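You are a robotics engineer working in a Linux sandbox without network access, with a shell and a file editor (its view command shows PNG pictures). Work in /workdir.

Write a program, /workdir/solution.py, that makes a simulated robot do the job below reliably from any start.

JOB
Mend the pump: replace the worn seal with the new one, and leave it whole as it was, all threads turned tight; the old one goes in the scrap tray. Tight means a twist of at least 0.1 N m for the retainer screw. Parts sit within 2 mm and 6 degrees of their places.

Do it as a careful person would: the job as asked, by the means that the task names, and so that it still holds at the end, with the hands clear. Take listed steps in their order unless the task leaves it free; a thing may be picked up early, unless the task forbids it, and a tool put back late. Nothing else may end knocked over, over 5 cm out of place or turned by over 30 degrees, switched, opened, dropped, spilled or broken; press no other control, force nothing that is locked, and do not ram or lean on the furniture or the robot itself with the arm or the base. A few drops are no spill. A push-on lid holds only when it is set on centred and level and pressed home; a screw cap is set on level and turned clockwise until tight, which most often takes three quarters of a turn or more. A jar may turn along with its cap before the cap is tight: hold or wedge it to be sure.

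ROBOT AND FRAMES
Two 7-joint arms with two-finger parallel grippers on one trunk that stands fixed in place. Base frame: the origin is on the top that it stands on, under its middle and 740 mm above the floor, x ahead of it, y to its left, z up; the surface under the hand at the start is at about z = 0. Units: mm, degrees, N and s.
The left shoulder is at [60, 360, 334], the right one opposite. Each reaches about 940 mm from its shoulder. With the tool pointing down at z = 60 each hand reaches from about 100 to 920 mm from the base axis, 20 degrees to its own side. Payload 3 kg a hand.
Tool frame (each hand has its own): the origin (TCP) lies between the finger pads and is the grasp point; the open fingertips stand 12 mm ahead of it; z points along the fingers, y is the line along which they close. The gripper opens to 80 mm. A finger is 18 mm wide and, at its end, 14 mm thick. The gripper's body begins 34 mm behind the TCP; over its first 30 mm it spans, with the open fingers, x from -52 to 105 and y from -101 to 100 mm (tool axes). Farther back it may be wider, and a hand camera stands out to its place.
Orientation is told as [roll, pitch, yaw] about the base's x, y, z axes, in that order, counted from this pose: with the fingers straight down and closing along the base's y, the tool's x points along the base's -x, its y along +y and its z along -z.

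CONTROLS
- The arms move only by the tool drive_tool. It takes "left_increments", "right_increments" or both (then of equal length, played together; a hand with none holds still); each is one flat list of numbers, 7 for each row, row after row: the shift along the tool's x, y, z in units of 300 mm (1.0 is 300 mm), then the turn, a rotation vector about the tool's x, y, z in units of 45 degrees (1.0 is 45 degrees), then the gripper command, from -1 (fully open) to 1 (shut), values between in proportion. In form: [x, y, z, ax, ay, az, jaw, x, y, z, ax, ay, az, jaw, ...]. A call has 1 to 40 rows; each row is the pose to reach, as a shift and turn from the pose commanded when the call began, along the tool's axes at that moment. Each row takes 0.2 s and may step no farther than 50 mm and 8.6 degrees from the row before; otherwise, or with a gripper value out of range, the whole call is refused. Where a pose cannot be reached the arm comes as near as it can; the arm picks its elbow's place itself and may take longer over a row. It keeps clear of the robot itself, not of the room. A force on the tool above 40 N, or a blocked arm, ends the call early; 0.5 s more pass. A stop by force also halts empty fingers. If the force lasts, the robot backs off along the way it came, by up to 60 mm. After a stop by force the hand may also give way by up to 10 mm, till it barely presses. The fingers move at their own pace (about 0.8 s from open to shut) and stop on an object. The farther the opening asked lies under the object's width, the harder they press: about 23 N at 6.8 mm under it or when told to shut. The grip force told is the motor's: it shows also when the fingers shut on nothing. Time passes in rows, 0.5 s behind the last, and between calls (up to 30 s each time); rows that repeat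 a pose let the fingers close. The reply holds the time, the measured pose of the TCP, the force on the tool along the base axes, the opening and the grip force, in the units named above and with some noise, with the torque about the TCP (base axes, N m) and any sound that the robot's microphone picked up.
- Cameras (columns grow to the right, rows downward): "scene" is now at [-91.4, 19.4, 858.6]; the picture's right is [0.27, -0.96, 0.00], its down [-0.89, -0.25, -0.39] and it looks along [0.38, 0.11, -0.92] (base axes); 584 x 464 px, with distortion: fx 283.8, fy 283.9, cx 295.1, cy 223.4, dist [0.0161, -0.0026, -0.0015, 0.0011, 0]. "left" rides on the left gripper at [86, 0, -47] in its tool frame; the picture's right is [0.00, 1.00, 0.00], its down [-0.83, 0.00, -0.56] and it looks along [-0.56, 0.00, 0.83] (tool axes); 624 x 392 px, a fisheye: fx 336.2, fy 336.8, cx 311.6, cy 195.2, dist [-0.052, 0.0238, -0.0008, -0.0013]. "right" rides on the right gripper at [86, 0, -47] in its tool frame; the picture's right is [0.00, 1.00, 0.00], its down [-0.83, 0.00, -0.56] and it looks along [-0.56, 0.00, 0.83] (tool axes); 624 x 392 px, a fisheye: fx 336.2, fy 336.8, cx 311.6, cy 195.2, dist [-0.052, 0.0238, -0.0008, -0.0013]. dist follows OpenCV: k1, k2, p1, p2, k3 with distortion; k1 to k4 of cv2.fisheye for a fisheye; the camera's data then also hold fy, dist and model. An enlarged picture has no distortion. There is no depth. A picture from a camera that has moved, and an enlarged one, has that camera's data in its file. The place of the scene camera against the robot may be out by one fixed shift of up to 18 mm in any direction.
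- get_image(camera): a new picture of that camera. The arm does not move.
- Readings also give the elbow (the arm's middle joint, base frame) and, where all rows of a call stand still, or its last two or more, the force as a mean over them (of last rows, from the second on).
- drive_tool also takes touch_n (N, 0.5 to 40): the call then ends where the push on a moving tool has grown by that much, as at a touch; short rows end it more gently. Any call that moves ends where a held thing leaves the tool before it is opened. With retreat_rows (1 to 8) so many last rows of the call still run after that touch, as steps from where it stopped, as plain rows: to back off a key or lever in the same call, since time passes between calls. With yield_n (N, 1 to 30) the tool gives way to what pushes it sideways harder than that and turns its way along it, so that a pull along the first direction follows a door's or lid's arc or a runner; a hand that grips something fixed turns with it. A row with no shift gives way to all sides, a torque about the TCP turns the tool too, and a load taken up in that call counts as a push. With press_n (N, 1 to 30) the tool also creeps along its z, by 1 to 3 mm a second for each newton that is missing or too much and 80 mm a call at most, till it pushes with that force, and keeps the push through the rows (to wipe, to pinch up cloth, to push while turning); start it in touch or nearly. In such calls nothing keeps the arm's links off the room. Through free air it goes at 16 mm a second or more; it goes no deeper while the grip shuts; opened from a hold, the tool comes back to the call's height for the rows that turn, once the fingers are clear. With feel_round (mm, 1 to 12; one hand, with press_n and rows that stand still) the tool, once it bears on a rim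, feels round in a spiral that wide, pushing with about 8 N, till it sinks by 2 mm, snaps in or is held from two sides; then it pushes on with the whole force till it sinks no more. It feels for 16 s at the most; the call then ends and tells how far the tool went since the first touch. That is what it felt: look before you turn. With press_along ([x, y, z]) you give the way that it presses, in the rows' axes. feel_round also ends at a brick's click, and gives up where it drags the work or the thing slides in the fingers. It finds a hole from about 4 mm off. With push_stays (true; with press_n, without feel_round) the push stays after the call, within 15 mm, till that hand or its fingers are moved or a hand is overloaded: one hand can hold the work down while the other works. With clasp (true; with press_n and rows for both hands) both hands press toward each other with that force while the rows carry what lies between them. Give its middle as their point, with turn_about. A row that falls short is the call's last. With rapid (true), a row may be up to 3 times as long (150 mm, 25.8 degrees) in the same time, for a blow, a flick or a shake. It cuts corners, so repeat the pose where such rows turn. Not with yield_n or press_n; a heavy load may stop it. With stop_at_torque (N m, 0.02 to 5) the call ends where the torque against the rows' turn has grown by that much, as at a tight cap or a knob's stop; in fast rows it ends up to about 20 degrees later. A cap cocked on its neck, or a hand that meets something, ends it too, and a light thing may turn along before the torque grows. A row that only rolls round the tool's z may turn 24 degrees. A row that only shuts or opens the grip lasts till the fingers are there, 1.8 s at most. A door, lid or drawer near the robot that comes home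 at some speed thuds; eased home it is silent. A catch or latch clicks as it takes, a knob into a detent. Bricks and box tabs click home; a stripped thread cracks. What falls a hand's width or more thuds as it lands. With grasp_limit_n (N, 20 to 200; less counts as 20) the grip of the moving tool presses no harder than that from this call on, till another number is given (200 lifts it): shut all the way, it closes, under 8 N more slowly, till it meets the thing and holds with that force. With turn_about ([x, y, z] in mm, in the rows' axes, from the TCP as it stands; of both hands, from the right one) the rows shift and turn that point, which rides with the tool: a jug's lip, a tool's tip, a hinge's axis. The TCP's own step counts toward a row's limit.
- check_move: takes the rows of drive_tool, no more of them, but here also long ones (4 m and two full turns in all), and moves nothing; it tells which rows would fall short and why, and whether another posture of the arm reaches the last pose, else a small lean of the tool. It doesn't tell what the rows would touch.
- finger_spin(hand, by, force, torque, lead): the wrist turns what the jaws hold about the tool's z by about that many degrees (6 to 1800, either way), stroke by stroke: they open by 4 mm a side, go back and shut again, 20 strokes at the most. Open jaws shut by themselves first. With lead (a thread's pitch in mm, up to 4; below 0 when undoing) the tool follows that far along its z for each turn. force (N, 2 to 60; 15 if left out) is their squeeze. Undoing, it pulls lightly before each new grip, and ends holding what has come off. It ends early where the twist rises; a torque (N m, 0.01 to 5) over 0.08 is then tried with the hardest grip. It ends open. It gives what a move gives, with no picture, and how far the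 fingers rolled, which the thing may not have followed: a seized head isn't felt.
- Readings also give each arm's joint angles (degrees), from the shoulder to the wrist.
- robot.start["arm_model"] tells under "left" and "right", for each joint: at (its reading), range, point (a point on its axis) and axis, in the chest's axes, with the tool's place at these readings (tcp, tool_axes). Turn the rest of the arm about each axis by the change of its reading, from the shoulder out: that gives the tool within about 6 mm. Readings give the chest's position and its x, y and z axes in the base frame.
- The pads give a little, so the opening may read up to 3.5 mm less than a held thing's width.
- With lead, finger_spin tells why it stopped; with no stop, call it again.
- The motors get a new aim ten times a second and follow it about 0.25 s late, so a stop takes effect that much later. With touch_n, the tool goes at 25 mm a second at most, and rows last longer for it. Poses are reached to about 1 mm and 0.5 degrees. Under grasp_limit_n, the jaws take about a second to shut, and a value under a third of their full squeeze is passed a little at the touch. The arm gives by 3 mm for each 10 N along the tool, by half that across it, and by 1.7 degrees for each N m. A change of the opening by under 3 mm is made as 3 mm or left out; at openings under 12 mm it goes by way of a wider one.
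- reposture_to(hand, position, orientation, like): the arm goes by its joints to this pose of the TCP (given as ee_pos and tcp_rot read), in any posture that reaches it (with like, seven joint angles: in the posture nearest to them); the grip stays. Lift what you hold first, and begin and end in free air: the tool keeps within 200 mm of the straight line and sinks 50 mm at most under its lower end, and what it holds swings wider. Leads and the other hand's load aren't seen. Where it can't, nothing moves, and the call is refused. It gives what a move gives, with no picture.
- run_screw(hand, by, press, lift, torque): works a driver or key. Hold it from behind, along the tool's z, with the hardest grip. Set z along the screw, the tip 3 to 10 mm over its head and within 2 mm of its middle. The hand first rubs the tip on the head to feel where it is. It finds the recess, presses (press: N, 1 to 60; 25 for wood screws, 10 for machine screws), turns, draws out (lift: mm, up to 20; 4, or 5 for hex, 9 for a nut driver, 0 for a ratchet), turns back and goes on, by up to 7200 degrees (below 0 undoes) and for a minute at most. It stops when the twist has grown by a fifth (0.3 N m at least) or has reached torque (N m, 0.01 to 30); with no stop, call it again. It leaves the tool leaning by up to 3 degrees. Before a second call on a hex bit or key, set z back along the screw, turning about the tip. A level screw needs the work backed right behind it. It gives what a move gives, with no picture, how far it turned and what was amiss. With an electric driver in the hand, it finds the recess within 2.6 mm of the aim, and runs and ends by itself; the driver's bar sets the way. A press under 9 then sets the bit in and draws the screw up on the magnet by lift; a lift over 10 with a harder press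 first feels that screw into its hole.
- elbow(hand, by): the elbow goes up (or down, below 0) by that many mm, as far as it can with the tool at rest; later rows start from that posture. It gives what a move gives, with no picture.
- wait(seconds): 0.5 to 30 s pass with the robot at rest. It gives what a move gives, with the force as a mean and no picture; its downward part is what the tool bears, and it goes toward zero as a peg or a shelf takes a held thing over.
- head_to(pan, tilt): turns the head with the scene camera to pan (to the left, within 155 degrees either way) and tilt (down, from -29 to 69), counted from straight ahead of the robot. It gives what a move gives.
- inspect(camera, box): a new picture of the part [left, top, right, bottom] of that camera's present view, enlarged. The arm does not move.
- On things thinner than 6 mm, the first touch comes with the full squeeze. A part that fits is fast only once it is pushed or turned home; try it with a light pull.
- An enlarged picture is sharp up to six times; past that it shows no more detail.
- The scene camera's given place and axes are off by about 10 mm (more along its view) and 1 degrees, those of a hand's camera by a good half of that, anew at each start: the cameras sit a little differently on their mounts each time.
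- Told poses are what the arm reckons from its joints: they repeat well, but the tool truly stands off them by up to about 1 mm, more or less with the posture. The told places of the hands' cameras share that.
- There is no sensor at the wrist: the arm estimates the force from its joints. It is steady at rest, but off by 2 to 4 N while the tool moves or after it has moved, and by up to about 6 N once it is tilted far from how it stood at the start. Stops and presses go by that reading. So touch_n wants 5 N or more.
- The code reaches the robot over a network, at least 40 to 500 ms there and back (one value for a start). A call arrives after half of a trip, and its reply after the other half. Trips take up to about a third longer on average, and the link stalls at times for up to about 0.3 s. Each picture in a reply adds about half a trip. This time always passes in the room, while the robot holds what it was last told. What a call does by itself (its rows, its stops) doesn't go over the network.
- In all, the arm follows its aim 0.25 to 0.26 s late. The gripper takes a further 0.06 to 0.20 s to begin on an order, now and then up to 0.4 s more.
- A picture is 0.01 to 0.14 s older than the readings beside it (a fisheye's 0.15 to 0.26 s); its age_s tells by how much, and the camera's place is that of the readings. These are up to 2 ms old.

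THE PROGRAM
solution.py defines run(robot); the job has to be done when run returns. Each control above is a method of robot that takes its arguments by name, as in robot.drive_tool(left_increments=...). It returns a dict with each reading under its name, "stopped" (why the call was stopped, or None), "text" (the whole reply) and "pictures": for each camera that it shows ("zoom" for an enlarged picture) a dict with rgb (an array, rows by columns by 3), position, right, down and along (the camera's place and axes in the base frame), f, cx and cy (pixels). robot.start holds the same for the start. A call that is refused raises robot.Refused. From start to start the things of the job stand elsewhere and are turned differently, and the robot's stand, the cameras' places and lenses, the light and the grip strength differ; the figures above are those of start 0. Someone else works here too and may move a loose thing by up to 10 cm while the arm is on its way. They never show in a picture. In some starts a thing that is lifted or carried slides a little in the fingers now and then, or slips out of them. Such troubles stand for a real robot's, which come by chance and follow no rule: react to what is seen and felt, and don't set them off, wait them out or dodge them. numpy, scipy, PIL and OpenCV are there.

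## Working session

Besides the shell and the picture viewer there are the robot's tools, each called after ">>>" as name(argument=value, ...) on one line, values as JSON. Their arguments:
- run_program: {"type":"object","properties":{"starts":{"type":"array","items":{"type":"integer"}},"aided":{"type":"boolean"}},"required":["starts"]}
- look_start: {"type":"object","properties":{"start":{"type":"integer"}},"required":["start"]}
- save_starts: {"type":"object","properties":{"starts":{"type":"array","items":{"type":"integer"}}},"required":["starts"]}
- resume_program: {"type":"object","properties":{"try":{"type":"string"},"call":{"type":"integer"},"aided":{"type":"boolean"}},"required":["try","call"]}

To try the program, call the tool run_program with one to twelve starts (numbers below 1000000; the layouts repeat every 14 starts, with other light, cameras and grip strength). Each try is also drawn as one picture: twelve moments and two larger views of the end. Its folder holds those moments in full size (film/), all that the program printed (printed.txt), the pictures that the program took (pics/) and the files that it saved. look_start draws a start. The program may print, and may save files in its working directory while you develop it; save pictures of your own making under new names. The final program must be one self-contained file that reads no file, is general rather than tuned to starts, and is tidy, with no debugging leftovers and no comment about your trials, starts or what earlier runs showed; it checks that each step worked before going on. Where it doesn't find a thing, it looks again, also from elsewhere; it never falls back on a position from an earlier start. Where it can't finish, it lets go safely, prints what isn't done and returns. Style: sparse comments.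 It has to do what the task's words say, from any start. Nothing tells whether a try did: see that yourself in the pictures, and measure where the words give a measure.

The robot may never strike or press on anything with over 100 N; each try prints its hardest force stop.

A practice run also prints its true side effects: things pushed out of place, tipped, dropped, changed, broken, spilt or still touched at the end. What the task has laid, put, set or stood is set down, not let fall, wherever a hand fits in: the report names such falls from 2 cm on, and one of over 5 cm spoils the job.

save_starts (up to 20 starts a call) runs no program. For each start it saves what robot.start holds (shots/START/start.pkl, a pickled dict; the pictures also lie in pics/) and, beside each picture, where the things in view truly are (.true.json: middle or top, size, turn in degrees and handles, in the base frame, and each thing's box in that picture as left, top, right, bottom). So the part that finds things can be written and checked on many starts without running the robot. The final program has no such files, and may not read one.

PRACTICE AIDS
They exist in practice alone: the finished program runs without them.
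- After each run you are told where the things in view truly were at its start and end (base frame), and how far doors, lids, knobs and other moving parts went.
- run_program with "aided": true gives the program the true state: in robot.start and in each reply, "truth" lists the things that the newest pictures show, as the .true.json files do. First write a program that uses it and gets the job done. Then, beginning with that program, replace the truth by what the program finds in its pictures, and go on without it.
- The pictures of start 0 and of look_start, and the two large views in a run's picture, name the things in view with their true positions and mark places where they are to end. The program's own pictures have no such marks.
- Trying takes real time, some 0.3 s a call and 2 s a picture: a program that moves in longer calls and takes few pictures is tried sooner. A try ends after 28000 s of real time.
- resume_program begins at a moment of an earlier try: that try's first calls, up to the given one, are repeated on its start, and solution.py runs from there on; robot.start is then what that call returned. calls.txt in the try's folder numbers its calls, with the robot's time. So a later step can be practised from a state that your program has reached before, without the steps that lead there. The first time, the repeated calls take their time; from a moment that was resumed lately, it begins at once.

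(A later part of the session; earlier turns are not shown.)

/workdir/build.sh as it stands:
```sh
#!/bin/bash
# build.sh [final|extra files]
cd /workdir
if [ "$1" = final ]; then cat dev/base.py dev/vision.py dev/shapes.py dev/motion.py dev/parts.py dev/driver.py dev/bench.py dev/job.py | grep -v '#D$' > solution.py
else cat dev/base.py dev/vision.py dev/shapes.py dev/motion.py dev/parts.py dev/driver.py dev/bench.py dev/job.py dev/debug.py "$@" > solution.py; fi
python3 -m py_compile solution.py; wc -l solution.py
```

```bash
cd /workdir; cp solution.py final_new_pre.py; cat dev/drops.py; cat dev/debug.py; cat dev/job.py; cat dev/bench.py
```

```text
# practice harness: opens the fingers during carries
H=dict(job=None,plan=None,rng=None)
PARTS=("cylinder","retainer","worn seal","new seal"); CHANCE=0.4; EDGE=0.35
_carry=Job.carry
def carry(self,part,deliver):
    H["job"]=self
    if H["rng"] is None: H["rng"]=np.random.default_rng(int(abs(self.link.robot.start["pictures"]["scene"]["position"][0]*1000)))
    r=H["rng"]; H["plan"]=None
    if part.name in PARTS and r.random()<CHANCE:
        H["plan"]=["edge",r.uniform(2,60)] if r.random()<EDGE else ["path",r.uniform(20,1100 if part is self.worn else 280)]
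    return _carry(self,part,deliver)
Job.carry=carry
_play=Arm.play
def play(self,poses,**options):
    plan=H["plan"]
    if plan and self.side=="left" and H["job"].holding and not options:
        p,R=self.p,self.R; C=H["job"].pump
        for k,(p1,R1) in enumerate(poses):
            d=distance(p,p1); r0,r1=distance(p[:2],C[:2]),distance(p1[:2],C[:2]); s=None
            if plan[0]=="edge" and (r0-plan[1])*(r1-plan[1])<0 and d>5: s=(plan[1]-r0)/(r1-r0)
            if plan[0]=="path":
                plan[1]-=d
                if plan[1]<0 and d>5: s=1
            if s is not None:
                H["plan"]=None; at=p+(p1-p)*s; v=(p1-p)/d*H["rng"].uniform(2,12)
                _play(self,poses[:k]+[(at-v*0.7,R1)]); self.opening=80
                note("!!! INJECT",plan[0],(at-C).round())
                _play(self,[(at+v*j,R1) for j in (0.3,1.3,2.3)])
                raise Dropped("injected")
            p=p1
    return _play(self,poses,**options)
Arm.play=play


# ---- development only
import traceback, pickle, re
np.set_printoptions(suppress=True, legacy="1.25")
_LOG = open("log.txt","w")
DBG = dict(n=0, truth={}, prev={}, fits=[])
def log(*a):
    print(*a, file=_LOG); _LOG.flush()
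def note(*a):
    log(f"   >>{DBG['n']}",*a)
def true(name):
    t=DBG["truth"].get({"cylinder":"finned cylinder","retainer":"seal retainer","screw":"retainer screw"}.get(name,name)); return t and (t.get("centre") or t.get("top"), t.get("tilt"))
def true_tip(arm,R):
    t=DBG["truth"].get("electric cross screwdriver shaft"); return t and ((vec(*t["pivot"])-arm.p)@R).round(1)
_call = Link.__call__
def _logged(self, name, **args):
    DBG["n"] += 1
    try:
        o = _call(self, name, **args)
    except self.robot.Refused as e:
        log(DBG["n"], name, "REFUSED", e); raise
    for t in o.get("truth") or []:
        DBG["truth"][t["name"]] = t
    h = args.get("hand") or ("left" if "left_increments" in args else "right" if "right_increments" in args else None)
    if name == "check_move": log(DBG["n"], name, o["text"][:200])
    elif h:
        extra = [l[:160] for l in o["text"].split("\n") if not l.startswith(("clock","left_","right_","chest","head pan","stopped in","stops so far")) and "joints allow" not in l]
        opts = {k: v for k, v in args.items() if not k.endswith("increments") and k not in ("hand","position","orientation","like","press_along")}
        log(DBG["n"], name[:5], h[0], o["clock"], o[h+"_ee_pos"], o[h+"_tcp_rot"], "F", o[h+"_contact_force"], "Tz", o[h+"_ft_torque"][2], "g", o[h+"_finger_gap"], o[h+"_grasp_force"], "q", [round(x) for x in o[h+"_joint angles"]], opts or "", str(o["stopped"] or "")[:110], extra or "")
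    elif name in ("inspect", "get_image"):
        log(DBG["n"], name, args.get("camera"))
    ch = []
    for t in o.get("truth") or []:
        if "shaft" in t["name"]: continue
        s = (t.get("centre") or t.get("top"), t.get("yaw"), t.get("tilt")) if "now" not in t else t["now"]
        key = t["name"] + str("top" in t)
        if DBG["prev"].get(key) != s: ch.append(f"{t['name'][:14]} {s}")
        DBG["prev"][key] = s
    if ch: log("      T:", "; ".join(ch))
    return o
Link.__call__ = _logged
_fit = Fit.__init__
def _fitted(self, view, shape, p, spread, *a, **k):
    _fit(self, view, shape, p, spread, *a, **k)
    name = next((n for n, v in globals().items() if v is shape), "?")
    DBG["fits"].append(dict(n=DBG["n"], shape=name, p=p, spread=spread, args=a, fp=self.p, fR=self.R, score=self.score))
    if not isinstance(view, list): log(f"   fit{DBG['n']}", name, len(spread), self.p.round(1), (self.p-p).round(1), "tilt", round(tilt(self.R)), "yaw", round(bearing(self.R[:,0]),1), "score", round(self.score,2))
Fit.__init__ = _fitted
_run = run
def run(robot):
    try: _run(robot)
    except Exception: log(traceback.format_exc()); print(traceback.format_exc()[-300:])
    pickle.dump(DBG["fits"], open("fits.pkl","wb"))


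class Job(Handling):
    def __init__(self, robot):
        super().__init__(robot)
        self.driver = Driver(self)

    def carry(self, part, deliver):
        """Takes a part and hands it to `deliver`. What slips out is found, stood upright and taken again."""
        for attempt in range(14):
            try:
                two_handed = part.flipped and part not in (self.worn, self.screw)
                if two_handed and self.driver.held:
                    self.driver.use(self.driver.put_back)
                    self.come_to_pump()
                self.take(part)
                slant, twist = self.slant(part), abs(wrap(bearing(part.turn[1]) - 90 - WORK_YAW))
                note("held", part.name, round(slant), round(twist), part.flipped)  #D
                square = (-52 if part is self.screw else -22) < slant < 12 and twist < 15
                if square and (part is self.worn or not part.flipped):
                    return deliver(part)
                if two_handed and part.flipped and abs(slant) < 35:
                    self.turn_over(part)
                else:
                    self.set_aside(part)
            except Dropped:
                note("!!! dropped", part.name, self.left.p)  #D
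                self.holding, self.left.opening, part.fell = None, 80, True
                self.left.rise(max(220 - self.left.p[2], 10))
                self.search(part)
                if part is self.worn and self.in_tray(part):
                    print("The worn seal fell into the tray and was not set down.")
                    return None
                if part is self.retainer and deliver == self.set_aside and attempt % 2 and self.seated(part):
                    self.undo_screw()  # It may have caught its thread again.
        raise Trouble(f"the {part.name} cannot be brought to its place")

    def take(self, part):
        """Lifts a part. If a seal clings to the retainer, both go back for another try."""
        arm = self.left
        for attempt in range(14):
            self.grasp(part)
            if part is not self.retainer or not self.seated(part):
                return self.lift(part)
            p, R, seat = arm.p, arm.R, arm.level(part.p, SEAL_SEAT)
            sway = R[:, 1] * (attempt % 2)
            arm.play([(p + UP * 0.6 * k + sway * (-1) ** (k // 2), R) for k in range(1, 12)]
                     + [(p + UP * z, R) for z in (8, 11, 14, 17, 17)])
            view = arm.zoom(seat + UP * 10, 34)
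            stays, clings = (Fit(view, LIP, seat + UP * z, [2, 2, 1], R @ FLIP).score for z in (0, 17))
            note("stays", round(stays, 2), round(clings, 2))  #D
            if stays > max(clings, 0.4):
                arm.rise(22, step=6, rest=0)
                return self.check(part)
            arm.go(p + UP * 7, R, step=4, rest=0)
            arm.go(p - UP * 3, R, step=1.2, touch_n=5, rest=0)
            arm.grip(part.opening)
            self.holding = None
        raise Trouble("the seal clings to the retainer")

    def install(self, part):
        arm = self.left
        for nudge in (0, 1.3, -1.3, 2.6, -2.6, 0) if part is self.screw else (0, 0, 0, 0):
            place = arm.level(self.pump + heading(WORK_YAW) * nudge, part.seat), turned(self.pump_turn)
            p, R = part.tool_pose(*place)
            self.travel(p + UP * (part.clear + 20), R)
            self.measure_held(part)
            p, R = part.tool_pose(*place)
            for height in (8, 2):
                arm.go(p + UP * (part.clear + height), R, step=4, rest=0)
            arm.go(p - UP * 3, R, step=1.2, touch_n=6, rest=0)
            zs = [round(arm.p[2] - p[2], 1)]  #D
            if part in (self.cylinder, self.retainer):
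                arm.press(14, 3)
                zs.append(round(arm.p[2] - p[2], 1))  #D
            if arm.p[2] - p[2] > 1.8 and part is not self.screw:
                arm.press(10, 2, feel_round=3)
                zs.append(round(arm.p[2] - p[2], 1))  #D
            note("install", part.name, *zs, (arm.p - p)[:2].round(1))  #D
            if arm.p[2] - p[2] < 2.5:
                self.release(part, arm)
                part.stands_at(*place)
                return self.confirm(part)
            self.lift(part)
        raise Trouble(f"the {part.name} does not go home")

    def confirm(self, part):
        """Sees that a part sits on the pump, and so where the pump now stands."""
        if not (self.screw_is_in() if part is self.screw else self.locate(part, 2.5)):
            raise Dropped(f"the {part.name} does not sit on the pump")
        note("confirm", part.name, (part.p - self.pump).round(1))  #D
        if part is not self.screw:
            self.pump = at_height(part.p, 0)

    def screw_is_in(self):
        head = self.left.level(self.pump, SCREW_LOOSE)
        return Fit(self.left.zoom(head, 25), HEAD, head, [4, 4]).score > 0.4

    def sight_pump(self, shape, height):
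        arm = self.left
        for above in (60, 80):
            self.travel(arm.level(self.pump, height + above), frame(WORK_YAW))
            fit = Fit(arm.zoom(arm.level(self.pump, height + 5), 34), shape, arm.level(self.pump, height), [8, 8])
            if fit.score > 0.38:
                note("sight", (fit.p - self.pump).round(1))  #D
                self.pump = at_height(fit.p, 0)
                return
        raise Trouble("the piston is not to be seen")

    def find_tray(self):
        arm = self.left
        self.turn_hand(self.round_shoulder(50, 320), leaning(50, 10, 0))
        for towards in (50, 65, 35, 50):
            arm.go(self.round_shoulder(towards, 320), leaning(towards, 10, 0))
            tray = find_tray(arm.look(), arm.level(arm.p, TRAY_RIM), 300)
            if tray:
                out = at_height(tray.centre - arm.shoulder, 0) + [7, 0, 0]
                R = leaning(bearing(out), max(0, (320 - distance(out, 0)) / 4), tray.turn)
                arm.go(tray.centre + UP * 90, R)
                fit = Fit(arm.look(), TRAY, tray.centre, [20, 20, 0, 0, 0, 8], turned(tray.turn))
                if fit.score > 0.35:
                    return arm.level(fit.p, TRAY_FLOOR), R
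        raise Trouble("the scrap tray is not to be found")

    def in_tray(self, part):
        if not tinted(part.views[0].colours(part.middle + circle(25, 0)), *RED).any():
            return False
        floor, R = self.find_tray()
        return np.all(np.abs((part.middle - floor) @ R) < [41, 56, 24])

    def scrap(self, part):
        arm = self.left
        floor, R = self.find_tray()
        self.lower(part, arm, floor + [7, 0, 13], R)
        arm.rise(1, rest=0)
        self.release(part, arm, part.width + 6)
        arm.rise(40)
        if not any(distance(p, floor) < 45 for p in sweep(arm.look(), SEAL, floor, 80, 2)):
            raise Dropped("the worn seal is not in the tray")

    def remove_cylinder(self):
        self.travel(self.cylinder.contact + UP * 54, frame(WORK_YAW + self.pump_turn))
        if self.locate(self.cylinder):
            self.pump_turn = bearing(self.cylinder.R[:, 0])
        self.carry(self.cylinder, self.set_aside)

    def undo_screw(self):
        self.driver.use(self.driver.drive, False)
        self.driver.use(self.driver.withdraw)
        self.come_to_pump()
        self.sight_pump(RETAINER, RETAINER_SEAT)
        self.worn.stands_at(self.left.level(self.pump, SEAL_SEAT))
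        self.retainer.stands_at(self.left.level(self.pump, RETAINER_SEAT))

    def fit_seal(self):
        arm, part = self.left, self.new
        self.sight_pump(PISTON, SEAL_SEAT)
        self.travel(self.pump + [130, -40, 230], frame(185))
        for part.p in sweep(arm.look(), SEAL, arm.level(arm.p, STAND_TOP), 260, 3):
            if self.locate(part):
                break
        else:
            self.search(part)
        self.carry(part, self.install)

    def fit_retainer(self):
        self.carry(self.retainer, self.install)
        note("screw in", self.screw_is_in())  #D
        if self.retainer.fell and not self.screw_is_in():
            self.search(self.screw)
            self.carry(self.screw, self.install)

    def fit_cylinder(self):
        self.come_to_pump()
        self.sight_pump(RETAINER, RETAINER_SEAT)
        self.carry(self.cylinder, self.install)
        self.left.rise(110)
        self.stand_back()

    def steps(self):
        driver = self.driver
        return [("find the pump", self.survey),
                ("take off the cylinder", self.remove_cylinder),
                ("undo the screw", self.undo_screw),
                ("take off the retainer", lambda: self.carry(self.retainer, self.set_aside)),
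                ("scrap the worn seal", lambda: self.carry(self.worn, self.scrap)),
                ("fit the new seal", self.fit_seal),
                ("refit the retainer", self.fit_retainer),
                ("tighten the screw", lambda: driver.use(driver.drive, True)),
                ("put the driver back", lambda: driver.use(driver.put_back)),
                ("refit the cylinder", self.fit_cylinder)]

    def put_down(self, arm, spot, R):
        if arm.read("finger_gap") > 3 and arm.read("grasp_force") > 2:
            arm.swing((at_height(spot, 300), R))
            arm.go(arm.level(spot, 13), step=3, touch_n=8)
            arm.grip(80)
            arm.rise(280)

    def give_up(self):
        """Sets down what the hands hold and takes them clear."""
        left, right, driver = self.left, self.right, self.driver
        steps = [lambda: left.rise(max(300 - left.p[2], 10), step=15), lambda: right.rise(50, step=10), driver.withdraw,
                 lambda: self.put_down(left, self.worn.rest, frame(180)), self.stand_back,
                 lambda: driver.put_back() if driver.held else self.put_down(right, self.worn.rest, frame(35))]
        for step in steps:
            with suppress(Trouble, self.link.robot.Refused):
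                step()


def run(robot):
    job = Job(robot)
    todo = job.steps()
    try:
        while todo:
            todo[0][1]()
            todo.pop(0)
    except Exception as trouble:
        log(traceback.format_exc())  #D
        job.give_up()
        print(f"Stopped: {trouble}. Not done: {', '.join(name for name, _ in todo)}.")
    else:
        print("The pump is mended.")


class Bench:
    """What is known of the bench, and how the left hand gets about over it and finds the parts."""

    def __init__(self, robot):
        self.link = Link(robot)
        self.left, self.right = Arm(self.link, "left"), Arm(self.link, "right")
< truncated lines 320-481 >
...verviews.insert(0, (self.pump + shift, R, self.left.look()))
        self.find_bounds(self.overviews[0][2])

    def find_bounds(self, view):
        """The mat's colour, the wall, and the ground that the leaflet hides beyond the pump."""
        self.tint = mat_tint(view, self.worn.rest)
        rgb, grid = view.plan(self.pump + [300, 270, 0], 190, 8)
        covered = blobs(view.sees(grid) & ~tinted(rgb, *self.tint[:3]), grid)
        hidden = [p[:2] for blob in covered if blob.length > 120 for p in blob.points]
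        self.leaflet = KDTree(np.reshape(hidden, (-1, 2)))
        p, _, picture = self.right.first
        self.wall = mat_end(View(picture, self.right.fix, self.right.gain), self.tint, self.right.level(p, 0))
        note("wall", self.wall, np.round(self.tint, 2), self.leaflet.n)  #D

    def locate(self, part, spread=8):
        """Measures a part close to where it should be."""
        view, middle = part.seen_by(self.left), part.shape.height / 2
        wide, narrow = ([9, 9, 12, 16, 16], [3, 3, 3, 6, 6]) if part.strayed else ([spread, spread],) * 2
        fit = Fit(view, part.shape, part.p, wide, part.R, middle)
        fit = Fit(view, part.shape, fit.p, narrow, fit.R if part.strayed else part.spun(view, fit), middle)
        if fit.clarity < 2.5 or not part.looks_right(view, fit):
            return False
        part.p, part.R = fit.p, fit.R
        self.settle(part, view)
        return True

    def settle(self, part, view):
        """Slides a part that seems to be about on the bench along the line of sight till it is."""
        if tilt(part.face) < 10 and part.middle[2] < 40:
            part.R = Rot.from_rotvec(np.cross(part.face[:, 2], UP)).as_matrix() @ part.R
        gap, sight = part.points[:, 2].min() - self.left.table, part.p - view.eye
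        if gap < (7 if part is self.screw else 2.5):
            part.p = part.p - sight * gap / sight[2]

    def off_wall(self, p):
        return vec(min(p[0], self.wall - 130), p[1], 0)

    def look_down(self, near, radius, asides, frames=()):
        """An enlarged picture of a place, with the left camera aside from over it by the first offset that works."""
        frames = frames or [frame(self.towards(near) + turn, 25) for turn in (250, 200, 300, 70)]
        poses = [(at_height(self.off_wall(near) + aside - R @ CAMERA, z), R)
                 for aside, R, z in product(asides, frames, (240, 300))]
        self.travel(*self.choose([(p, R) for p, R in poses if p[2] >= 300 or not self.far(p)]))
        return self.left.zoom(near, radius)

    def look_twice(self, near, radius):
        """Pictures of a place from two sides, with the hand turned the same way so that its errors cancel."""
        out = heading(bearing(near - self.pump - [0, np.clip((near - self.pump)[1], 0, 120), 0])) * 40 * (near[2] < 100)
        inward, across = heading(bearing(self.pump + [180, -40, 0] - near)), heading(self.towards(near) + 20) * 110
        first = self.look_down(near, radius, [out + across / 2 + inward * by for by in (0, 45, 90, 135)])
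        asides = [first.eye - self.off_wall(near) + turned(turn) @ across for turn in range(0, 360, 20)]
        asides.sort(key=lambda aside: distance(aside, out))
        return [first, self.look_down(near, radius, asides, [self.left.R])]

    def lookouts(self, near):
        """Pictures of the whole bench, first where a thing was lost, each with the earlier one from there."""
        beyond = [(self.round_shoulder(towards, 330), frame(towards - 110, 25), None) for towards in (-20, 20, 55)]
        beyond.sort(key=lambda stance: distance(stance[0], near))
        close = self.overviews + [(vec(self.wall - 220, self.pump[1] - 60, 330), frame(180, 25), None)]
        for p, R, before in beyond + close if self.far(near) else close + beyond:
            self.travel(p, R)
            yield self.left.look(), before

    def examine(self, part, near, half):
        """Looks at a place from two sides for a part that lies in any way."""
        views = self.look_twice(near, part.shape.radius + 1.3 * half[0])
        shape = BARREL if part.shape is CYLINDER else part.shape
        return [(fit, views) for fit in find_poses(views, shape, near, half)
                if self.clearance(fit.p + shape.points @ fit.R.T) > -9 and part.looks_right(views[0], fit)][:1]

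    def likely_places(self, part):
        """Places where the bench has changed or shows the part's rim, each with the box to search there."""
        arm, lost = self.left, self.left.p
        known = [(other.middle, 18) for other in self.others(part)] + [(c, radius + 30) for c, radius, _ in self.posts]
        on_pump = [(arm.level(self.pump + [0, 10, 0], 122 + part.shape.height / 2), [56, 56, 32])]
        if part is self.screw:
            on_pump.clear()
        elif distance(lost[:2], self.pump[:2]) < 20:
            yield on_pump.pop()
        for view, before in self.lookouts(lost):
            bench = arm.level(arm.p, 0)
            places = islands(view, self.tint, bench + UP * 10, part.size)
            if part is not self.screw:
                places += list(sweep(view, part.shape, bench, 300, 2))
            if before:
                ignored = [(self.pump + UP * 130, 50)] + [(o.middle, o.shape.radius) for o in self.others(part)]
                places[:0] = changes(before, view, bench + UP * 12, part.shape.radius, ignored)
            for place in sorted(places, key=lambda place: distance(place[:2], lost[:2]) > 90):
                fresh = all(distance(place[:2], spot[:2]) > radius for spot, radius in known)
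                possible = self.clearance(arm.level(place, 30)) > -5
                if fresh and possible and in_the_open(view, self.tint, place, part.size / 2):
                    known.append((place, 18))
                    yield arm.level(place, 10 + part.shape.rims[0][0] / 2), [26, 26, 20]
            if before and on_pump:
                yield on_pump.pop()

    def search(self, part):
        note("!!! search", part.name)  #D
        found = []
        if distance(self.right.p, HOLDING[0]) < 20:
            with suppress(Dropped):
                self.right.go(*ASIDE, step=20)
        for near, half in self.likely_places(part):
            with suppress(Trouble):
                found += self.examine(part, near, half)
            note("place", near.round(), [round(fit.clarity, 1) for fit, _ in found])  #D
            if any(fit.clarity > part.sure for fit, _ in found):
                break
        fit, views = max(found, key=lambda sighting: sighting[0].clarity, default=(None, None))
        if not fit or fit.clarity < 0.75 * part.sure:
            raise Trouble(f"the {part.name} is not to be found")
        part.p, part.R, part.strayed, part.views = fit.p, part.spun(views, fit), True, views + [self.left.look()]
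        part.flipped = tilt(fit.R) > 110
        self.settle(part, views[0])
        note("!!! found", part.name, part.middle.round(1), round(tilt(part.R)), round(fit.score, 2), true(part.name))  #D


class Handling(Bench):
    """Picking parts up, standing them upright and setting them down."""

    def grasps(self, part, failed):
        """Tool poses that close across the part, the squarest and least hemmed in first."""
        towards, spin, options = self.towards(part.p), bearing(part.R[:, 0]) + WORK_YAW, []
        cramped = part.p[2] < 100 and self.crowding(part.p, 310)
        wanted = towards - 110 if self.far(part.p) else 185 if cramped else WORK_YAW
        bare = bare_bench(part.views, self.tint)
        for turn, pitch in product(range(0, 360, 5), range(-110, 111, 5)):
            R = part.face @ frame(turn, pitch)
            yaw, lean = yaw_of(R), 180 - tilt(R)
            if abs(R[2, 1]) > 0.4 or lean > 52 or any(angle_between(R, other) < 25 for other in failed):
                continue
            cost = 2 * abs(pitch) + lean + 100 * abs(R[2, 1]) + 0.1 * abs(wrap(yaw - wanted))
            if part.shape is CYLINDER and tilt(part.face) < 45:
                cost += abs(wrap(turn, 180)) if part.flipped else 0.5 * abs(wrap(yaw - spin, 180))
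            p = part.contact - R[:, 2] * 9
            tips, body = (p + outline @ R.T for outline in hand_outline(part.opening))
            p = p + max(0, self.left.table + 0.7 - tips[:, 2].min()) * at_height(1.4 * R[:, 2], 1)
            if part.strayed and p[2] < 60:
                cost -= 200 * bare(tips).mean() + 60 * bare(body[:56]).mean()
            options.append((cost + self.crowding(p - 240 * R[:, 2], 212), p, R))
        return [option[1:] for option in sorted(options, key=lambda option: option[0])]

    def grasp(self, part):
        arm, failed = self.left, []
        for _ in range(9):
            arm.opening, contact, axis = part.opening, part.contact, part.R[:, 2]
            if self.seated(part):
                p, R = contact + UP * 9, frame(WORK_YAW + self.pump_turn)
            else:
                p, R = self.choose(self.grasps(part, failed), part)
            with suppress(Trouble):
                self.travel(p + UP * 45, R)
            if distance(arm.p, p + UP * 45) < 15:
                if not self.locate(part):
                    self.search(part)
                    continue
                if abs(part.contact[2] - contact[2]) > 4 or part.R[:, 2] @ axis < 0.975:
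                    continue
                p = p + (part.contact - contact) * [1, 1, part.points[:, 2].min() > arm.table + 1]
                if self.close_on(part, p, R):
                    return self.take_hold(part)
            note("!!! grasp failed", part.name, (arm.p - p).round(1))  #D
            failed.append(R)
            arm.rise(max(p[2] + 45 - arm.p[2], 0), step=10)
        raise Trouble(f"the {part.name} cannot be gripped")

    def close_on(self, part, p, R):
        arm = self.left
        arm.go(p + UP * 35, R, step=8, rest=0)
        if arm.go(p, R, step=4, touch_n=12):
            arm.rise(0.5)
        if arm.p[2] - p[2] < 4:
            arm.grip(part.shut_to, part.limit)
            if arm.holds(part.width):
                return True
            arm.grip(part.opening)
        return False

    def seated(self, part):
        return distance(part.p, self.left.level(self.pump, part.seat)) < 9 and tilt(part.R) < 5

    def take_hold(self, part):
        """Counts the part's turn about its axis so that the hand comes to the pump at its working yaw."""
        spin = bearing(part.R.T @ self.left.R[:, 1]) - 90 - WORK_YAW
        part.R = part.R @ turned(spin - wrap(spin, 180) * (part.shape is CYLINDER))
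        part.attach(self.left)
        self.holding = part

    def check(self, part, arm=None):
        if not (arm or self.left).holds(part.width):
            raise Dropped(f"the {part.name} left the hand")

    def lift(self, part):
        self.left.rise(10, step=1.5, rest=0)
        self.left.rise(part.clear + 5 + 20 * part.strayed, step=6, rest=0)
        self.check(part)

    def measure_held(self, part):
        """Sees how the part sits in the fingers, in case it has slid."""
        self.check(part)
        part.track(self.left)
        view, sag, axis = part.seen_by(self.left), part.shape.height / 8, part.R[:, 2]
        fit = Fit(view, part.shape, part.p - UP * sag, [7, 7, 6 + sag, 10, 10], part.R, part.grips[0][1])
        note("slid", part.name, (fit.p - part.p).round(1), round(tilt(fit.R), 1), round(fit.score, 2))  #D
        if fit.score > 0.4:
            part.p, part.R = fit.p - axis * np.clip((fit.p - part.p) @ axis, -0.7, 0.7), part.spun(view, fit)
            part.attach(self.left)

    def lower(self, part, arm, p, R):
        """Brings the held part down by touch."""
        arm.go(p + UP * (10 + part.shape.height / 4), R, step=15, rest=0)
        self.check(part, arm)
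        for _ in range(2):
            arm.go(p - UP * 5, R, step=1.5, touch_n=5, rest=0)
            if arm.p[2] - p[2] < 2:
                break
        note("down", part.name, round(arm.p[2] - p[2], 1), angles(R).round())  #D

    def release(self, part, arm, opening=None):
        part.track(arm)
        arm.grip(opening or part.opening)
        self.holding = None
        arm.rise(48, step=10)

    def slant(self, part):
        """The hand's pitch that would bring the held part level."""
        axis = part.turn[:, 2] * (-1 if part.flipped else 1)
        return float(np.degrees(np.arctan2(axis[0], -axis[2])))

    def set_aside(self, part):
        """Sets the held part level on the bench, or else lays it so that the next grip can."""
        arm, slant, yaws = self.left, self.slant(part), (WORK_YAW, 210, 30)
        if abs(slant) > 58 or part is self.screw:
            slant, yaws = slant - 90 * np.sign(slant), (210, 30) if slant > 0 else (30, 210)
        frames = [frame(yaw, slant * share) for share in np.linspace(1, 0, 11) for yaw in yaws]
        p, R = self.choose([part.resting_pose(part.rest, R) for R in frames], part)
        self.travel(p + UP * 50, R)
        self.lower(part, arm, p, R)
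        self.release(part, arm)
        if tilt(part.R) < 10:
            part.stands_at(arm.level(part.p, 0), turned(bearing(part.R[:, 0])))
            if self.locate(part):
                return
        self.search(part)

    def turn_over(self, part):
        """Passes a part that is upside down to the right hand, which stands it on the bench."""
        left, right = self.left, self.right
        self.stand_back()
        left.swing(PASSING_PART)
        self.measure_held(part)
        part.flipped = False
        axis = part.R[:, 2]
        across = np.cross(axis, left.R[:, 1]) / distance(np.cross(axis, left.R[:, 1]), 0)
        p, R = part.contact + axis * 7.5, np.c_[np.cross(axis, across), across, -axis]
        right.opening = part.opening
        right.swing((p + axis * 110, R))
        right.go(p + axis * 45, R, step=15)
        for back in (0, 3, -2.5):
            right.go(p + axis * back, R, step=3, touch_n=10)
            right.grip(part.shut_to, part.limit)
            passed = right.holds(part.width)
            if passed:
                break
            right.grip(part.opening)
        note("!!! hand-over", passed, (right.p - p).round(1), right.read("contact_force"), true(part.name), part.middle.round(1))  #D
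        (left if passed else right).grip(80)
        if passed:
            part.attach(right)
            self.holding = None
        left.go(left.p - left.R[:, 2] * 60, step=8, rest=0)
        with suppress(Dropped):
            right.go(p + axis * 100, R)
        self.stand_back()
        if passed:
            with suppress(Dropped):
                p, R = part.resting_pose(right.level(part.rest, 0), frame(35))
                right.swing((p + UP * 200, R))
                self.lower(part, right, p, R)
                self.release(part, right)
        right.opening, part.flipped = 80, not passed
        right.rise(max(300 - right.p[2], 10))
        right.swing(AWAY)
        self.come_to_pump()
        self.search(part) if passed else self.set_aside(part)
```

```bash
cd /workdir; ./build.sh dev/drops.py
```

```text
1806 solution.py
```

>>> run_program(starts=[8403,8405,8412], aided=true)

```text
start 8403: the program ran to its end; ended at 506 s after 272 calls; force stops 0; side effects: none; picture: runs/069_start8403/film.png
truly, at the start (base frame, mm): new seal middle [250.0, -260.0, 20.0], turned -90.0 degrees; finned cylinder middle [190.0, -40.0, 134.0], turned -90.0 degrees; scrap tray top [250.0, 600.0, 4.0], turned -180.0 degrees; cup seal leaflet middle [492.0, 430.0, 133.0], turned -96.0 degrees; electric cross screwdriver middle [211.0, 390.0, 159.0], turned -90.0 degrees
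truly, at the end (base frame, mm): new seal middle [250.0, -260.0, 20.0], turned -90.0 degrees; seal retainer middle [200.0, -42.0, 146.0], turned -90.0 degrees; finned cylinder middle [431.0, -169.0, 24.0], turned -89.0 degrees; retainer screw middle [201.0, -42.0, 147.0], turned -57.0 degrees; worn seal middle [190.0, -40.0, 134.0], turned -90.0 degrees; scrap tray top [250.0, 600.0, 4.0], turned -180.0 degrees
truly, parts that move: way bar (green end pushed in: it drives in; red: o slides from -5 (shut) to 5 (open) mm: -5 at the start, -5 to -5 on the way, -5 at the end; electric cross screwdriver shaft turns from 0 (shut) to 360 (open) degrees: -0 at the start, -0 to 5488.8 on the way, 5488.8 at the end
Stopped: the retainer is not to be found. Not done: take off the retainer, scrap the worn seal, fit the new seal, refit the retainer, tighten the screw, put the driver back, refit the cylinder.

start 8405: the program ran to its end; ended at 859 s after 465 calls; force stops 0; side effects: none; picture: runs/069_start8405/film.png
truly, at the start (base frame, mm): new seal middle [250.0, -260.0, 20.0], turned -90.0 degrees; finned cylinder middle [190.0, -40.0, 134.0], turned -90.0 degrees; scrap tray top [250.0, 600.0, 4.0], turned -180.0 degrees; cup seal leaflet middle [574.0, 384.0, 133.0], turned -91.0 degrees; electric cross screwdriver middle [211.0, 390.0, 159.0], turned -90.0 degrees; tool block middle [210.0, 390.0, 35.0], turned -90.0 degrees
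truly, at the end (base frame, mm): new seal middle [190.0, -40.0, 134.0], turned -160.0 degrees; seal retainer middle [189.0, -40.0, 139.0], turned -14.0 degrees; finned cylinder middle [430.0, -170.0, 24.0], turned -90.0 degrees; retainer screw middle [311.0, -77.0, 4.0], turned -50.0 degrees; worn seal middle [256.0, 599.0, 8.0], turned 149.0 degrees; scrap tray top [250.0, 600.0, 4.0], turned 180.0 degrees; electric cross screwdriver middle [211.0, 391.0, 159.0], turned -90.0 degrees; cup seal leaflet middle [574.0, 384.0, 133.0], turned -91.0 degrees
truly, parts that move: way bar (green end pushed in: it drives in; red: o slides from -5 (shut) to 5 (open) mm: -5 at the start, -5 to -5 on the way, -5 at the end; electric cross screwdriver shaft turns from 0 (shut) to 360 (open) degrees: -0 at the start, -0 to 5081.6 on the way, 5081.6 at the end
Stopped: the screw is out of reach. Not done: refit the retainer, tighten the screw, put the driver back, refit the cylinder.

start 8412: the program ran to its end; ended at 614 s after 311 calls; force stops 0; side effects: rs worn was dropped, not set down; picture: runs/069_start8412/film.png
truly, at the start (base frame, mm): new seal middle [200.0, -310.0, 20.0], turned -90.0 degrees; finned cylinder middle [140.0, -90.0, 134.0], turned -90.0 degrees; cup seal leaflet middle [404.0, 323.0, 133.0], turned -104.0 degrees; electric cross screwdriver middle [199.0, 333.0, 159.0], turned -101.0 degrees; tool block middle [201.0, 332.0, 35.0], turned -104.0 degrees
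truly, at the end (base frame, mm): new seal middle [200.0, -310.0, 20.0], turned -90.0 degrees; seal retainer middle [289.0, -110.0, 8.0], turned -24.0 degrees; finned cylinder middle [380.0, -220.0, 24.0], turned -89.0 degrees; retainer screw middle [248.0, -97.0, 4.0], turned 65.0 degrees; worn seal middle [285.0, 245.0, 19.0], turned 73.0 degrees; scrap tray top [200.0, 550.0, 4.0], turned -180.0 degrees; electric cross screwdriver middle [203.0, 331.0, 159.0], turned -101.0 degrees; cup seal leaflet middle [403.0, 323.0, 133.0], turned -104.0 degrees; way bar (green end pushed in: it drives in; red: o middle [207.0, 330.0, 108.0], slid to -5.0 (shut -5.0, open 5.0)
truly, parts that move: way bar (green end pushed in: it drives in; red: o slides from -5 (shut) to 5 (open) mm: -5 at the start, -5 to -5 on the way, -5 at the end; electric cross screwdriver shaft turns from 0 (shut) to 360 (open) degrees: -0 at the start, -0 to 5986.7 on the way, 5986.7 at the end
Stopped: the worn seal is out of reach. Not done: scrap the worn seal, fit the new seal, refit the retainer, tighten the screw, put the driver back, refit the cylinder.
```

```bash
cd /workdir; for s in 8403 8405 8412; do echo == $s; grep ">>" runs/069_start$s/log.txt | tail -22 | cut -c1-200; grep -A14 Traceback runs/069_start$s/log.txt | cut -c1-160 | tail -16; done; sed -n 1,175p dev/bench.py
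```

```text
== 8403
   >>155 !!! dropped retainer [222.9 -45.8 200.1]
   >>156 !!! search retainer
   >>164 chosen [211. 115. 240.] [   0.   25. -117.] 46 1
   >>167 chosen [226. 229. 300.] [   0.   25. -116.] 46 1
   >>169 place [192. 160.  21.] [3.6]
   >>172 chosen [ 404. -234.  240.] [   0.   25. -168.] 46 0
   >>175 chosen [ 322. -164.  240.] [  -0.   25. -168.] 46 0
   >>177 place [ 384. -166.   21.] [3.6, 3.2]
   >>180 chosen [153. 165. 240.] [   0.   25. -119.] 46 0
   >>183 chosen [237. 241. 300.] [  -0.   25. -119.] 46 0
   >>185 place [150. 212.  21.] [3.6, 3.2, -1.3]
   >>189 chosen [ 277. -260.  240.] [  0.  25. 127.] 46 2
   >>194 chosen [ 215. -175.  240.] [  0.  25. 127.] 46 2
   >>196 place [ 244. -261.   21.] [3.6, 3.2, -1.3]
   >>199 chosen [ 185. -117.  240.] [   0.   25. -132.] 46 0
   >>202 chosen [228. -12. 240.] [   0.   25. -132.] 46 0
   >>204 place [189. -31. 130.] [3.6, 3.2, -1.3]
   >>218 place [ 705. -423.   21.] [3.6, 3.2, -1.3]
   >>226 place [ 693. -393.   21.] [3.6, 3.2, -1.3]
   >>230 place [ 679. -424.   21.] [3.6, 3.2, -1.3]
   >>252 tip [ -2.5  -0.9 191.7] [ -1.   -0.5 191.7] 0.77 20.8 [ -2.6   0.5 190.6]
   >>264 driver down [  0.8   0.5 -64. ] [ 0.6  0.9 -1.3]
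--
Traceback (most recent call last):
  File "solution.py", line 1711, in run
    todo[0][1]()
    ~~~~~~~~~~^^
  File "solution.py", line 1680, in <lambda>
    ("take off the retainer", lambda: self.carry(self.retainer, self.set_aside)),
                                      ~~~~~~~~~~^^^^^^^^^^^^^^^^^^^^^^^^^^^^^^^
  File "solution.py", line 1785, in carry
    return _carry(self,part,deliver)
  File "solution.py", line 1525, in carry
    self.search(part)
    ~~~~~~~~~~~^^^^^^
  File "solution.py", line 1321, in search
    raise Trouble(f"the {part.name} is not to be found")
<run_path>.Trouble: the retainer is not to be found
== 8405
   >>389 !!! dropped screw [429.  -41.7 204.9]
   >>390 !!! search screw
   >>401 chosen [542. -55. 240.] [   0.   25. -150.] 46 0
   >>404 chosen [440. -14. 240.] [   0.   25. -150.] 46 0
   >>406 place [501.  -7.  13.] [6.5]
   >>407 !!! found screw [495.6  -9.9   4.8] 83 0.6 ([494.0, -9.0, 4.0], 82)
   >>412 chosen [506.  -3.  16.] [-0. 43. 31.] 46 0
   >>419 held screw -35 0 False
   >>422 !!! dropped screw [317.4 -80.1 229.4]
   >>423 !!! search screw
   >>429 chosen [ 333. -144.  240.] [   0.   25. -171.] 46 0
   >>432 chosen [252. -70. 240.] [  -0.   25. -171.] 46 0
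   >>434 place [311. -85.  13.] [7.9]
   >>435 !!! found screw [311.7 -77.6   4.8] 83 0.69 ([311.0, -77.0, 4.0], 82)
   >>438 chosen [308. -80.  26.] [ -27.   34. -132.] 40 0
   >>440 !!! search screw
   >>445 chosen [ 331. -144.  240.] [   0.   25. -171.] 46 0
   >>448 chosen [250. -70. 240.] [   0.   25. -170.] 46 0
   >>450 place [310. -85.  13.] [8.3]
   >>451 !!! found screw [311.9 -77.7   4.9] 84 0.72 ([311.0, -77.0, 4.0], 82)
   >>454 chosen [308. -81.  26.] [ -26.   31. -129.] 40 1
   >>459 !!! grasp failed screw [ 0.  -0.3 25.2]
Traceback (most recent call last):
  File "solution.py", line 1711, in run
    todo[0][1]()
    ~~~~~~~~~~^^
  File "solution.py", line 1666, in fit_retainer
    self.carry(self.screw, self.install)
    ~~~~~~~~~~^^^^^^^^^^^^^^^^^^^^^^^^^^
  File "solution.py", line 1785, in carry
    return _carry(self,part,deliver)
  File "solution.py", line 1511, in carry
    self.take(part)
    ~~~~~~~~~^^^^^^
  File "solution.py", line 1537, in take
    self.grasp(part)
    ~~~~~~~~~~^^^^^^
== 8412
   >>211 !!! hand-over True [ 0.1 -0.5 -0.5] [ 0.8  2.8 -0.2] ([451.0, -12.0, 349.0], 93) [450.5 -12.2 349.6]
   >>220 down retainer -1.4 [ 0.  0. 35.]
   >>227 !!! search retainer
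   >>232 chosen [ 310. -155.  240.] [   0.   25. -174.] 46 0
   >>235 chosen [232. -77. 240.] [  -0.   25. -174.] 46 0
   >>237 place [ 288. -106.   20.] [12.6]
   >>238 !!! found retainer [ 289.4 -106.9    8.3] 0 1.04 ([290.0, -107.0, 8.0], 0)
   >>241 chosen [ 289. -107.   22.] [ -0.   0. 145.] 46 0
   >>248 held retainer 0 0 False
   >>249 chosen [ 289. -109.   21.] [  0.   0. 120.] 46 0
   >>252 down retainer 0.1 [  0.   0. 120.]
   >>262 held worn seal 0 0 False
   >>264 !!! INJECT path [279. 300. 318.]
   >>265 !!! dropped worn seal [417.8 218.6 317.7]
   >>266 !!! search worn seal
   >>279 chosen [556. 710. 300.] [   0.   25. -132.] 46 0
   >>284 chosen [482. 631. 300.] [   0.   25. -132.] 46 0
   >>286 place [660. 681.  21.] [4.7]
   >>300 chosen [318. 237. 300.] [   0.   25. -136.] 46 0
   >>303 chosen [211. 214. 300.] [  -0.   25. -136.] 46 1
   >>305 place [283. 250.  21.] [4.7, 10.7]
   >>306 !!! found worn seal [284.4 245.8  19.4] 51 0.75 ([285.0, 245.0, 19.0], 53)
Traceback (most recent call last):
  File "solution.py", line 1711, in run
    todo[0][1]()
    ~~~~~~~~~~^^
  File "solution.py", line 1681, in <lambda>
    ("scrap the worn seal", lambda: self.carry(self.worn, self.scrap)),
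                                    ~~~~~~~~~~^^^^^^^^^^^^^^^^^^^^^^^
  File "solution.py", line 1785, in carry
    return _carry(self,part,deliver)
  File "solution.py", line 1511, in carry
    self.take(part)
    ~~~~~~~~~^^^^^^
  File "solution.py", line 1537, in take
    self.grasp(part)
    ~~~~~~~~~~^^^^^^


class Bench:
    """What is known of the bench, and how the left hand gets about over it and finds the parts."""

    def __init__(self, robot):
        self.link = Link(robot)
        self.left, self.right = Arm(self.link, "left"), Arm(self.link, "right")
        self.cylinder = Part("cylinder", CYLINDER, [(57, 22), (57, 30)], CYLINDER_SEAT, clear=42, limit=200)
        self.retainer = Part("retainer", RETAINER, [(25.4, 11.8), (38.7, 4)], RETAINER_SEAT, clear=13)
        self.screw = Part("screw", SCREW, [(10.8, 23), (5, 5)], SCREW_ENTERED, clear=9, sure=5)
        self.worn = Part("worn seal", SEAL, [(42.2, 4), (42.2, 4.5)], SEAL_SEAT, clear=6, shut_to=40.5)
        self.new = Part("new seal", SEAL, [(42.2, 4), (42.2, 4.5)], SEAL_SEAT, clear=6, shut_to=40.5)
        self.posts = [(self.left.shoulder, 100, 450), (self.right.shoulder, 100, 450), (self.left.chest, 70, 900)]
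        self.holding = None

    def others(self, part):
        return [other for other in (self.cylinder, self.retainer, self.worn, self.new)
                if other is not part and other.p is not None]

    def stand_back(self):
        arm = self.left
        if arm.p[2] < 280:
            self.hop(*self.moved(arm.p, arm.R, at_height(arm.p if self.far(arm.p) else self.pump + [130, 0, 0], 300)))
        if np.abs(arm.q - PARK).max() < 30:
            arm.follow(arm.joint_way(WAITING))
        elif np.abs(arm.q - WAITING).max() > 15:
            arm.swing(arm.pose_at(WAITING))

    def park(self):
        self.stand_back()
        self.left.follow(self.left.joint_way(PARK))
        self.left.reposture(PARK)

    def come_to_pump(self):
        self.stand_back()
        self.left.swing((self.pump + [20, 0, 280], frame(WORK_YAW)))

    def towards(self, p):
        return bearing(p - self.left.shoulder)

    def round_shoulder(self, towards, radius):
        return at_height(self.left.shoulder + heading(towards) * radius, 320)

    def moved(self, p, R, to):
        """A pose taken to another place with the same twist of the wrist."""
        return to, turned(self.towards(to) - self.towards(p)) @ R

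    def far(self, p):
        """Whether a place is on the left, where tall things stand."""
        return self.towards(p) > -35

    def crowding(self, p, radius):
        """How far a place lies within a radius of the right shoulder."""
        return max(radius - distance(p[:2], self.right.shoulder[:2]), 0)

    def way_to(self, p, R):
        """A way up, across and down that shies from the right arm."""
        arm = self.left
        ends = [vec(end[0] + self.crowding(end, 230), end[1], max(end[2], 200)) for end in (arm.p, p)]
        if any(self.far(place) or not self.has_room(place, S) and self.has_room(at_height(place, 300), S)
               for place, S in product(np.linspace(*ends, 15), (arm.R, R))):
            ends = [at_height(end, max(end[2], 300)) for end in ends]
        return [(ends[0], arm.R), (ends[1], R), (p, R)]

    def hop(self, p, R):
        self.left.follow(self.way_to(p, R))

    def turn_hand(self, p, R):
        """Readies the left hand for a pose. It makes its large turns only in the open."""
        arm = self.left
        far = self.far(arm.p), self.far(p)
        if any(far) and distance(arm.p[:2], p[:2]) > 120 or angle_between(arm.R, R) > 30:
            start, end = (self.round_shoulder(self.towards(end), 340) if beyond else self.pump + [130, -40, 230]
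                          for end, beyond in zip((arm.p, p), far))
            self.hop(*self.moved(arm.p, arm.R, start))
            crossing = [(self.round_shoulder(-20, 380), frame(-60))] * (far[0] != far[1])
            arm.swing(*crossing, self.moved(p, R, end))

    def travel(self, p, R):
        arm = self.left
        if distance(arm.p[:2], p[:2]) < 25 and angle_between(arm.R, R) < 12:
            return arm.go(p, R)
        self.turn_hand(p, R)
        if not self.far(p):
            return self.hop(p, R)
        arm.follow(self.way_to(p, R)[:2])
        if p[2] < 299 and arm.go(p, R, step=5, touch_n=10):
            raise Trouble("something is in the left hand's way")

    def leaflet_gap(self, points):
        return np.maximum(self.leaflet.query(points[..., :2])[0] - 5, points[..., 2] - LEAFLET_TOP).min()

    def clearance(self, points):
        """How far points stay from the bench, the wall, the leaflet and the pump's body."""
        x, y, z = ((points - self.left.level(self.pump, 0)) @ turned(self.pump_turn)).T
        beyond = np.array([[x0 - x, x - x1, y0 - y, y - y1, z - top] for x0, x1, y0, y1, top in PUMP_BOXES])
        gaps = np.linalg.norm(beyond.clip(min=0), axis=1) + beyond.max(1).clip(max=0)
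        return min(gaps.min(), z.min() + 3.5, self.leaflet_gap(points), self.wall - 5 - points[..., 0].max())

    def has_room(self, p, R, part=None, margins=(0.5, 5)):
        """Whether the hand, open for a part, is clear of the pump, the robot's stand and the other parts."""
        posts = self.posts + [(self.pump + heading(self.pump_turn) * side, 4, 126) for side in (34, -34)]
        posts += [(self.pump, 21.5, SEAL_SEAT)] + [other.post for other in self.others(part or self.holding)]
        for outline, margin in zip(hand_outline(part.opening if part else 80), margins):
            points = p + outline @ R.T
            gaps = [np.maximum(distance(points[:, :2], c[:2]) - radius, points[:, 2] - top) for c, radius, top in posts]
            if min(np.min(gaps), self.clearance(points)) < margin:
                return False
        return True

    def wrist_gap(self, q):
        points, piston = np.array(self.left.wrist_at(q)), self.left.level(self.pump, SEAL_SEAT)
        return min(self.clearance(points), self.leaflet_gap(points) - 10, distance(points, piston).min() - 35)

    def has_posture(self, p, R, gap):
        """Whether the left arm reaches a pose with its elbow and wrist clear of tall things."""
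        arm, top = self.left, at_height(p, max(p[2], 200))
        *descent, q = arm.postures_along(arm.posture(top, R), product(np.linspace(top, p, 9), [R, R]))
        reached = distance(arm.miss(q, p, R), 0) < 1 and np.max(descent, 0)[3] < 173.5
        return reached and q[1] < 72 and abs(q[2]) < 25 and -202 < q[6] < 112 and self.wrist_gap(q) > gap

    def has_way(self, p, R):
        self.turn_hand(p, R)
        arm, way = self.left, self.way_to(p, R)
        return all(self.wrist_gap(q) > 38 for q in arm.postures_along(arm.q, arm.steps(way, 15))) and arm.can_reach(way)

    def choose(self, poses, part=None):
        """The first of the tool poses that has room and that the left arm reaches from above."""
        for *margins, gap in (0.5, 5, 46), (-2, 0, 40):
            refused = []
            for p, R in poses:
                tried = any(distance(p, p1) < 15 and angle_between(R, R1) < 12 for p1, R1 in refused)
                if len(refused) < 180 and not tried and self.has_room(p, R, part, margins):
                    if self.has_posture(p, R, gap) and self.has_way(p, R):
                        note("chosen", p.round(), angles(R).round(), gap, len(refused))  #D
                        return p, R
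                    refused.append((p, R))
        raise Trouble(f"the {part.name if part else 'place'} is out of reach")

    def find_pump(self):
        scene = View(self.link.now["pictures"]["scene"])
        for pan in (-10, -30, 30, None):
            for p in sweep(scene, CYLINDER, vec(330, 0, CYLINDER_SEAT), 400, 3):
                reed = find_reed(self.link.zoom("scene", scene, p + UP * 48.4, 40), p + UP * 48.4)
                if reed:
                    return scene, reed.centre
            if pan is None:
                raise Trouble("the pump is not to be found")
            self.link("head_to", pan=pan, tilt=67)
            scene = self.link.look("scene")

    def survey(self):
        """Finds the pump, trues both hand cameras on it and keeps pictures of the undisturbed bench."""
        scene, mark = self.find_pump()
        self.right.swing((mark + [150, -100, 190], frame(30)))
        top, _ = self.right.calibrate(mark, RIGHT_SIGHTINGS)
        self.right.go(top + [110, -80, 200], frame(150))
        self.right.swing(AWAY)
        self.left.swing(self.left.pose_at(MIDWAY))
        top, self.pump_turn = self.left.calibrate(at_height(top, mark[2]), LEFT_SIGHTINGS)
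        self.pump, self.overviews, taken = at_height(top, 0), [], []
        self.cylinder.stands_at(self.left.level(top, CYLINDER_SEAT), turned(self.pump_turn))
        for wish in ([240, -130, 0], [150, -20, 0], [250, 0, 0]):
            taken.append(free_spot(scene, at_height(mark, 0) + wish, taken))
        self.cylinder.rest, self.retainer.rest, spare = (self.left.level(spot + top - mark, 0) for spot in taken)
        self.screw.rest = self.worn.rest = self.new.rest = spare
        for shift, R in OVERVIEWS:
            self.left.follow(self.left.arch(self.pump + shift, R, 250))
            self.overviews.insert(0, (self.pump + shift, R, self.left.look()))
        self.find_bounds(self.overviews[0][2])

    def find_bounds(self, view):
        """The mat's colour, the wall, and the ground that the leaflet hides beyond the pump."""
        self.tint = mat_tint(view, self.worn.rest)
```

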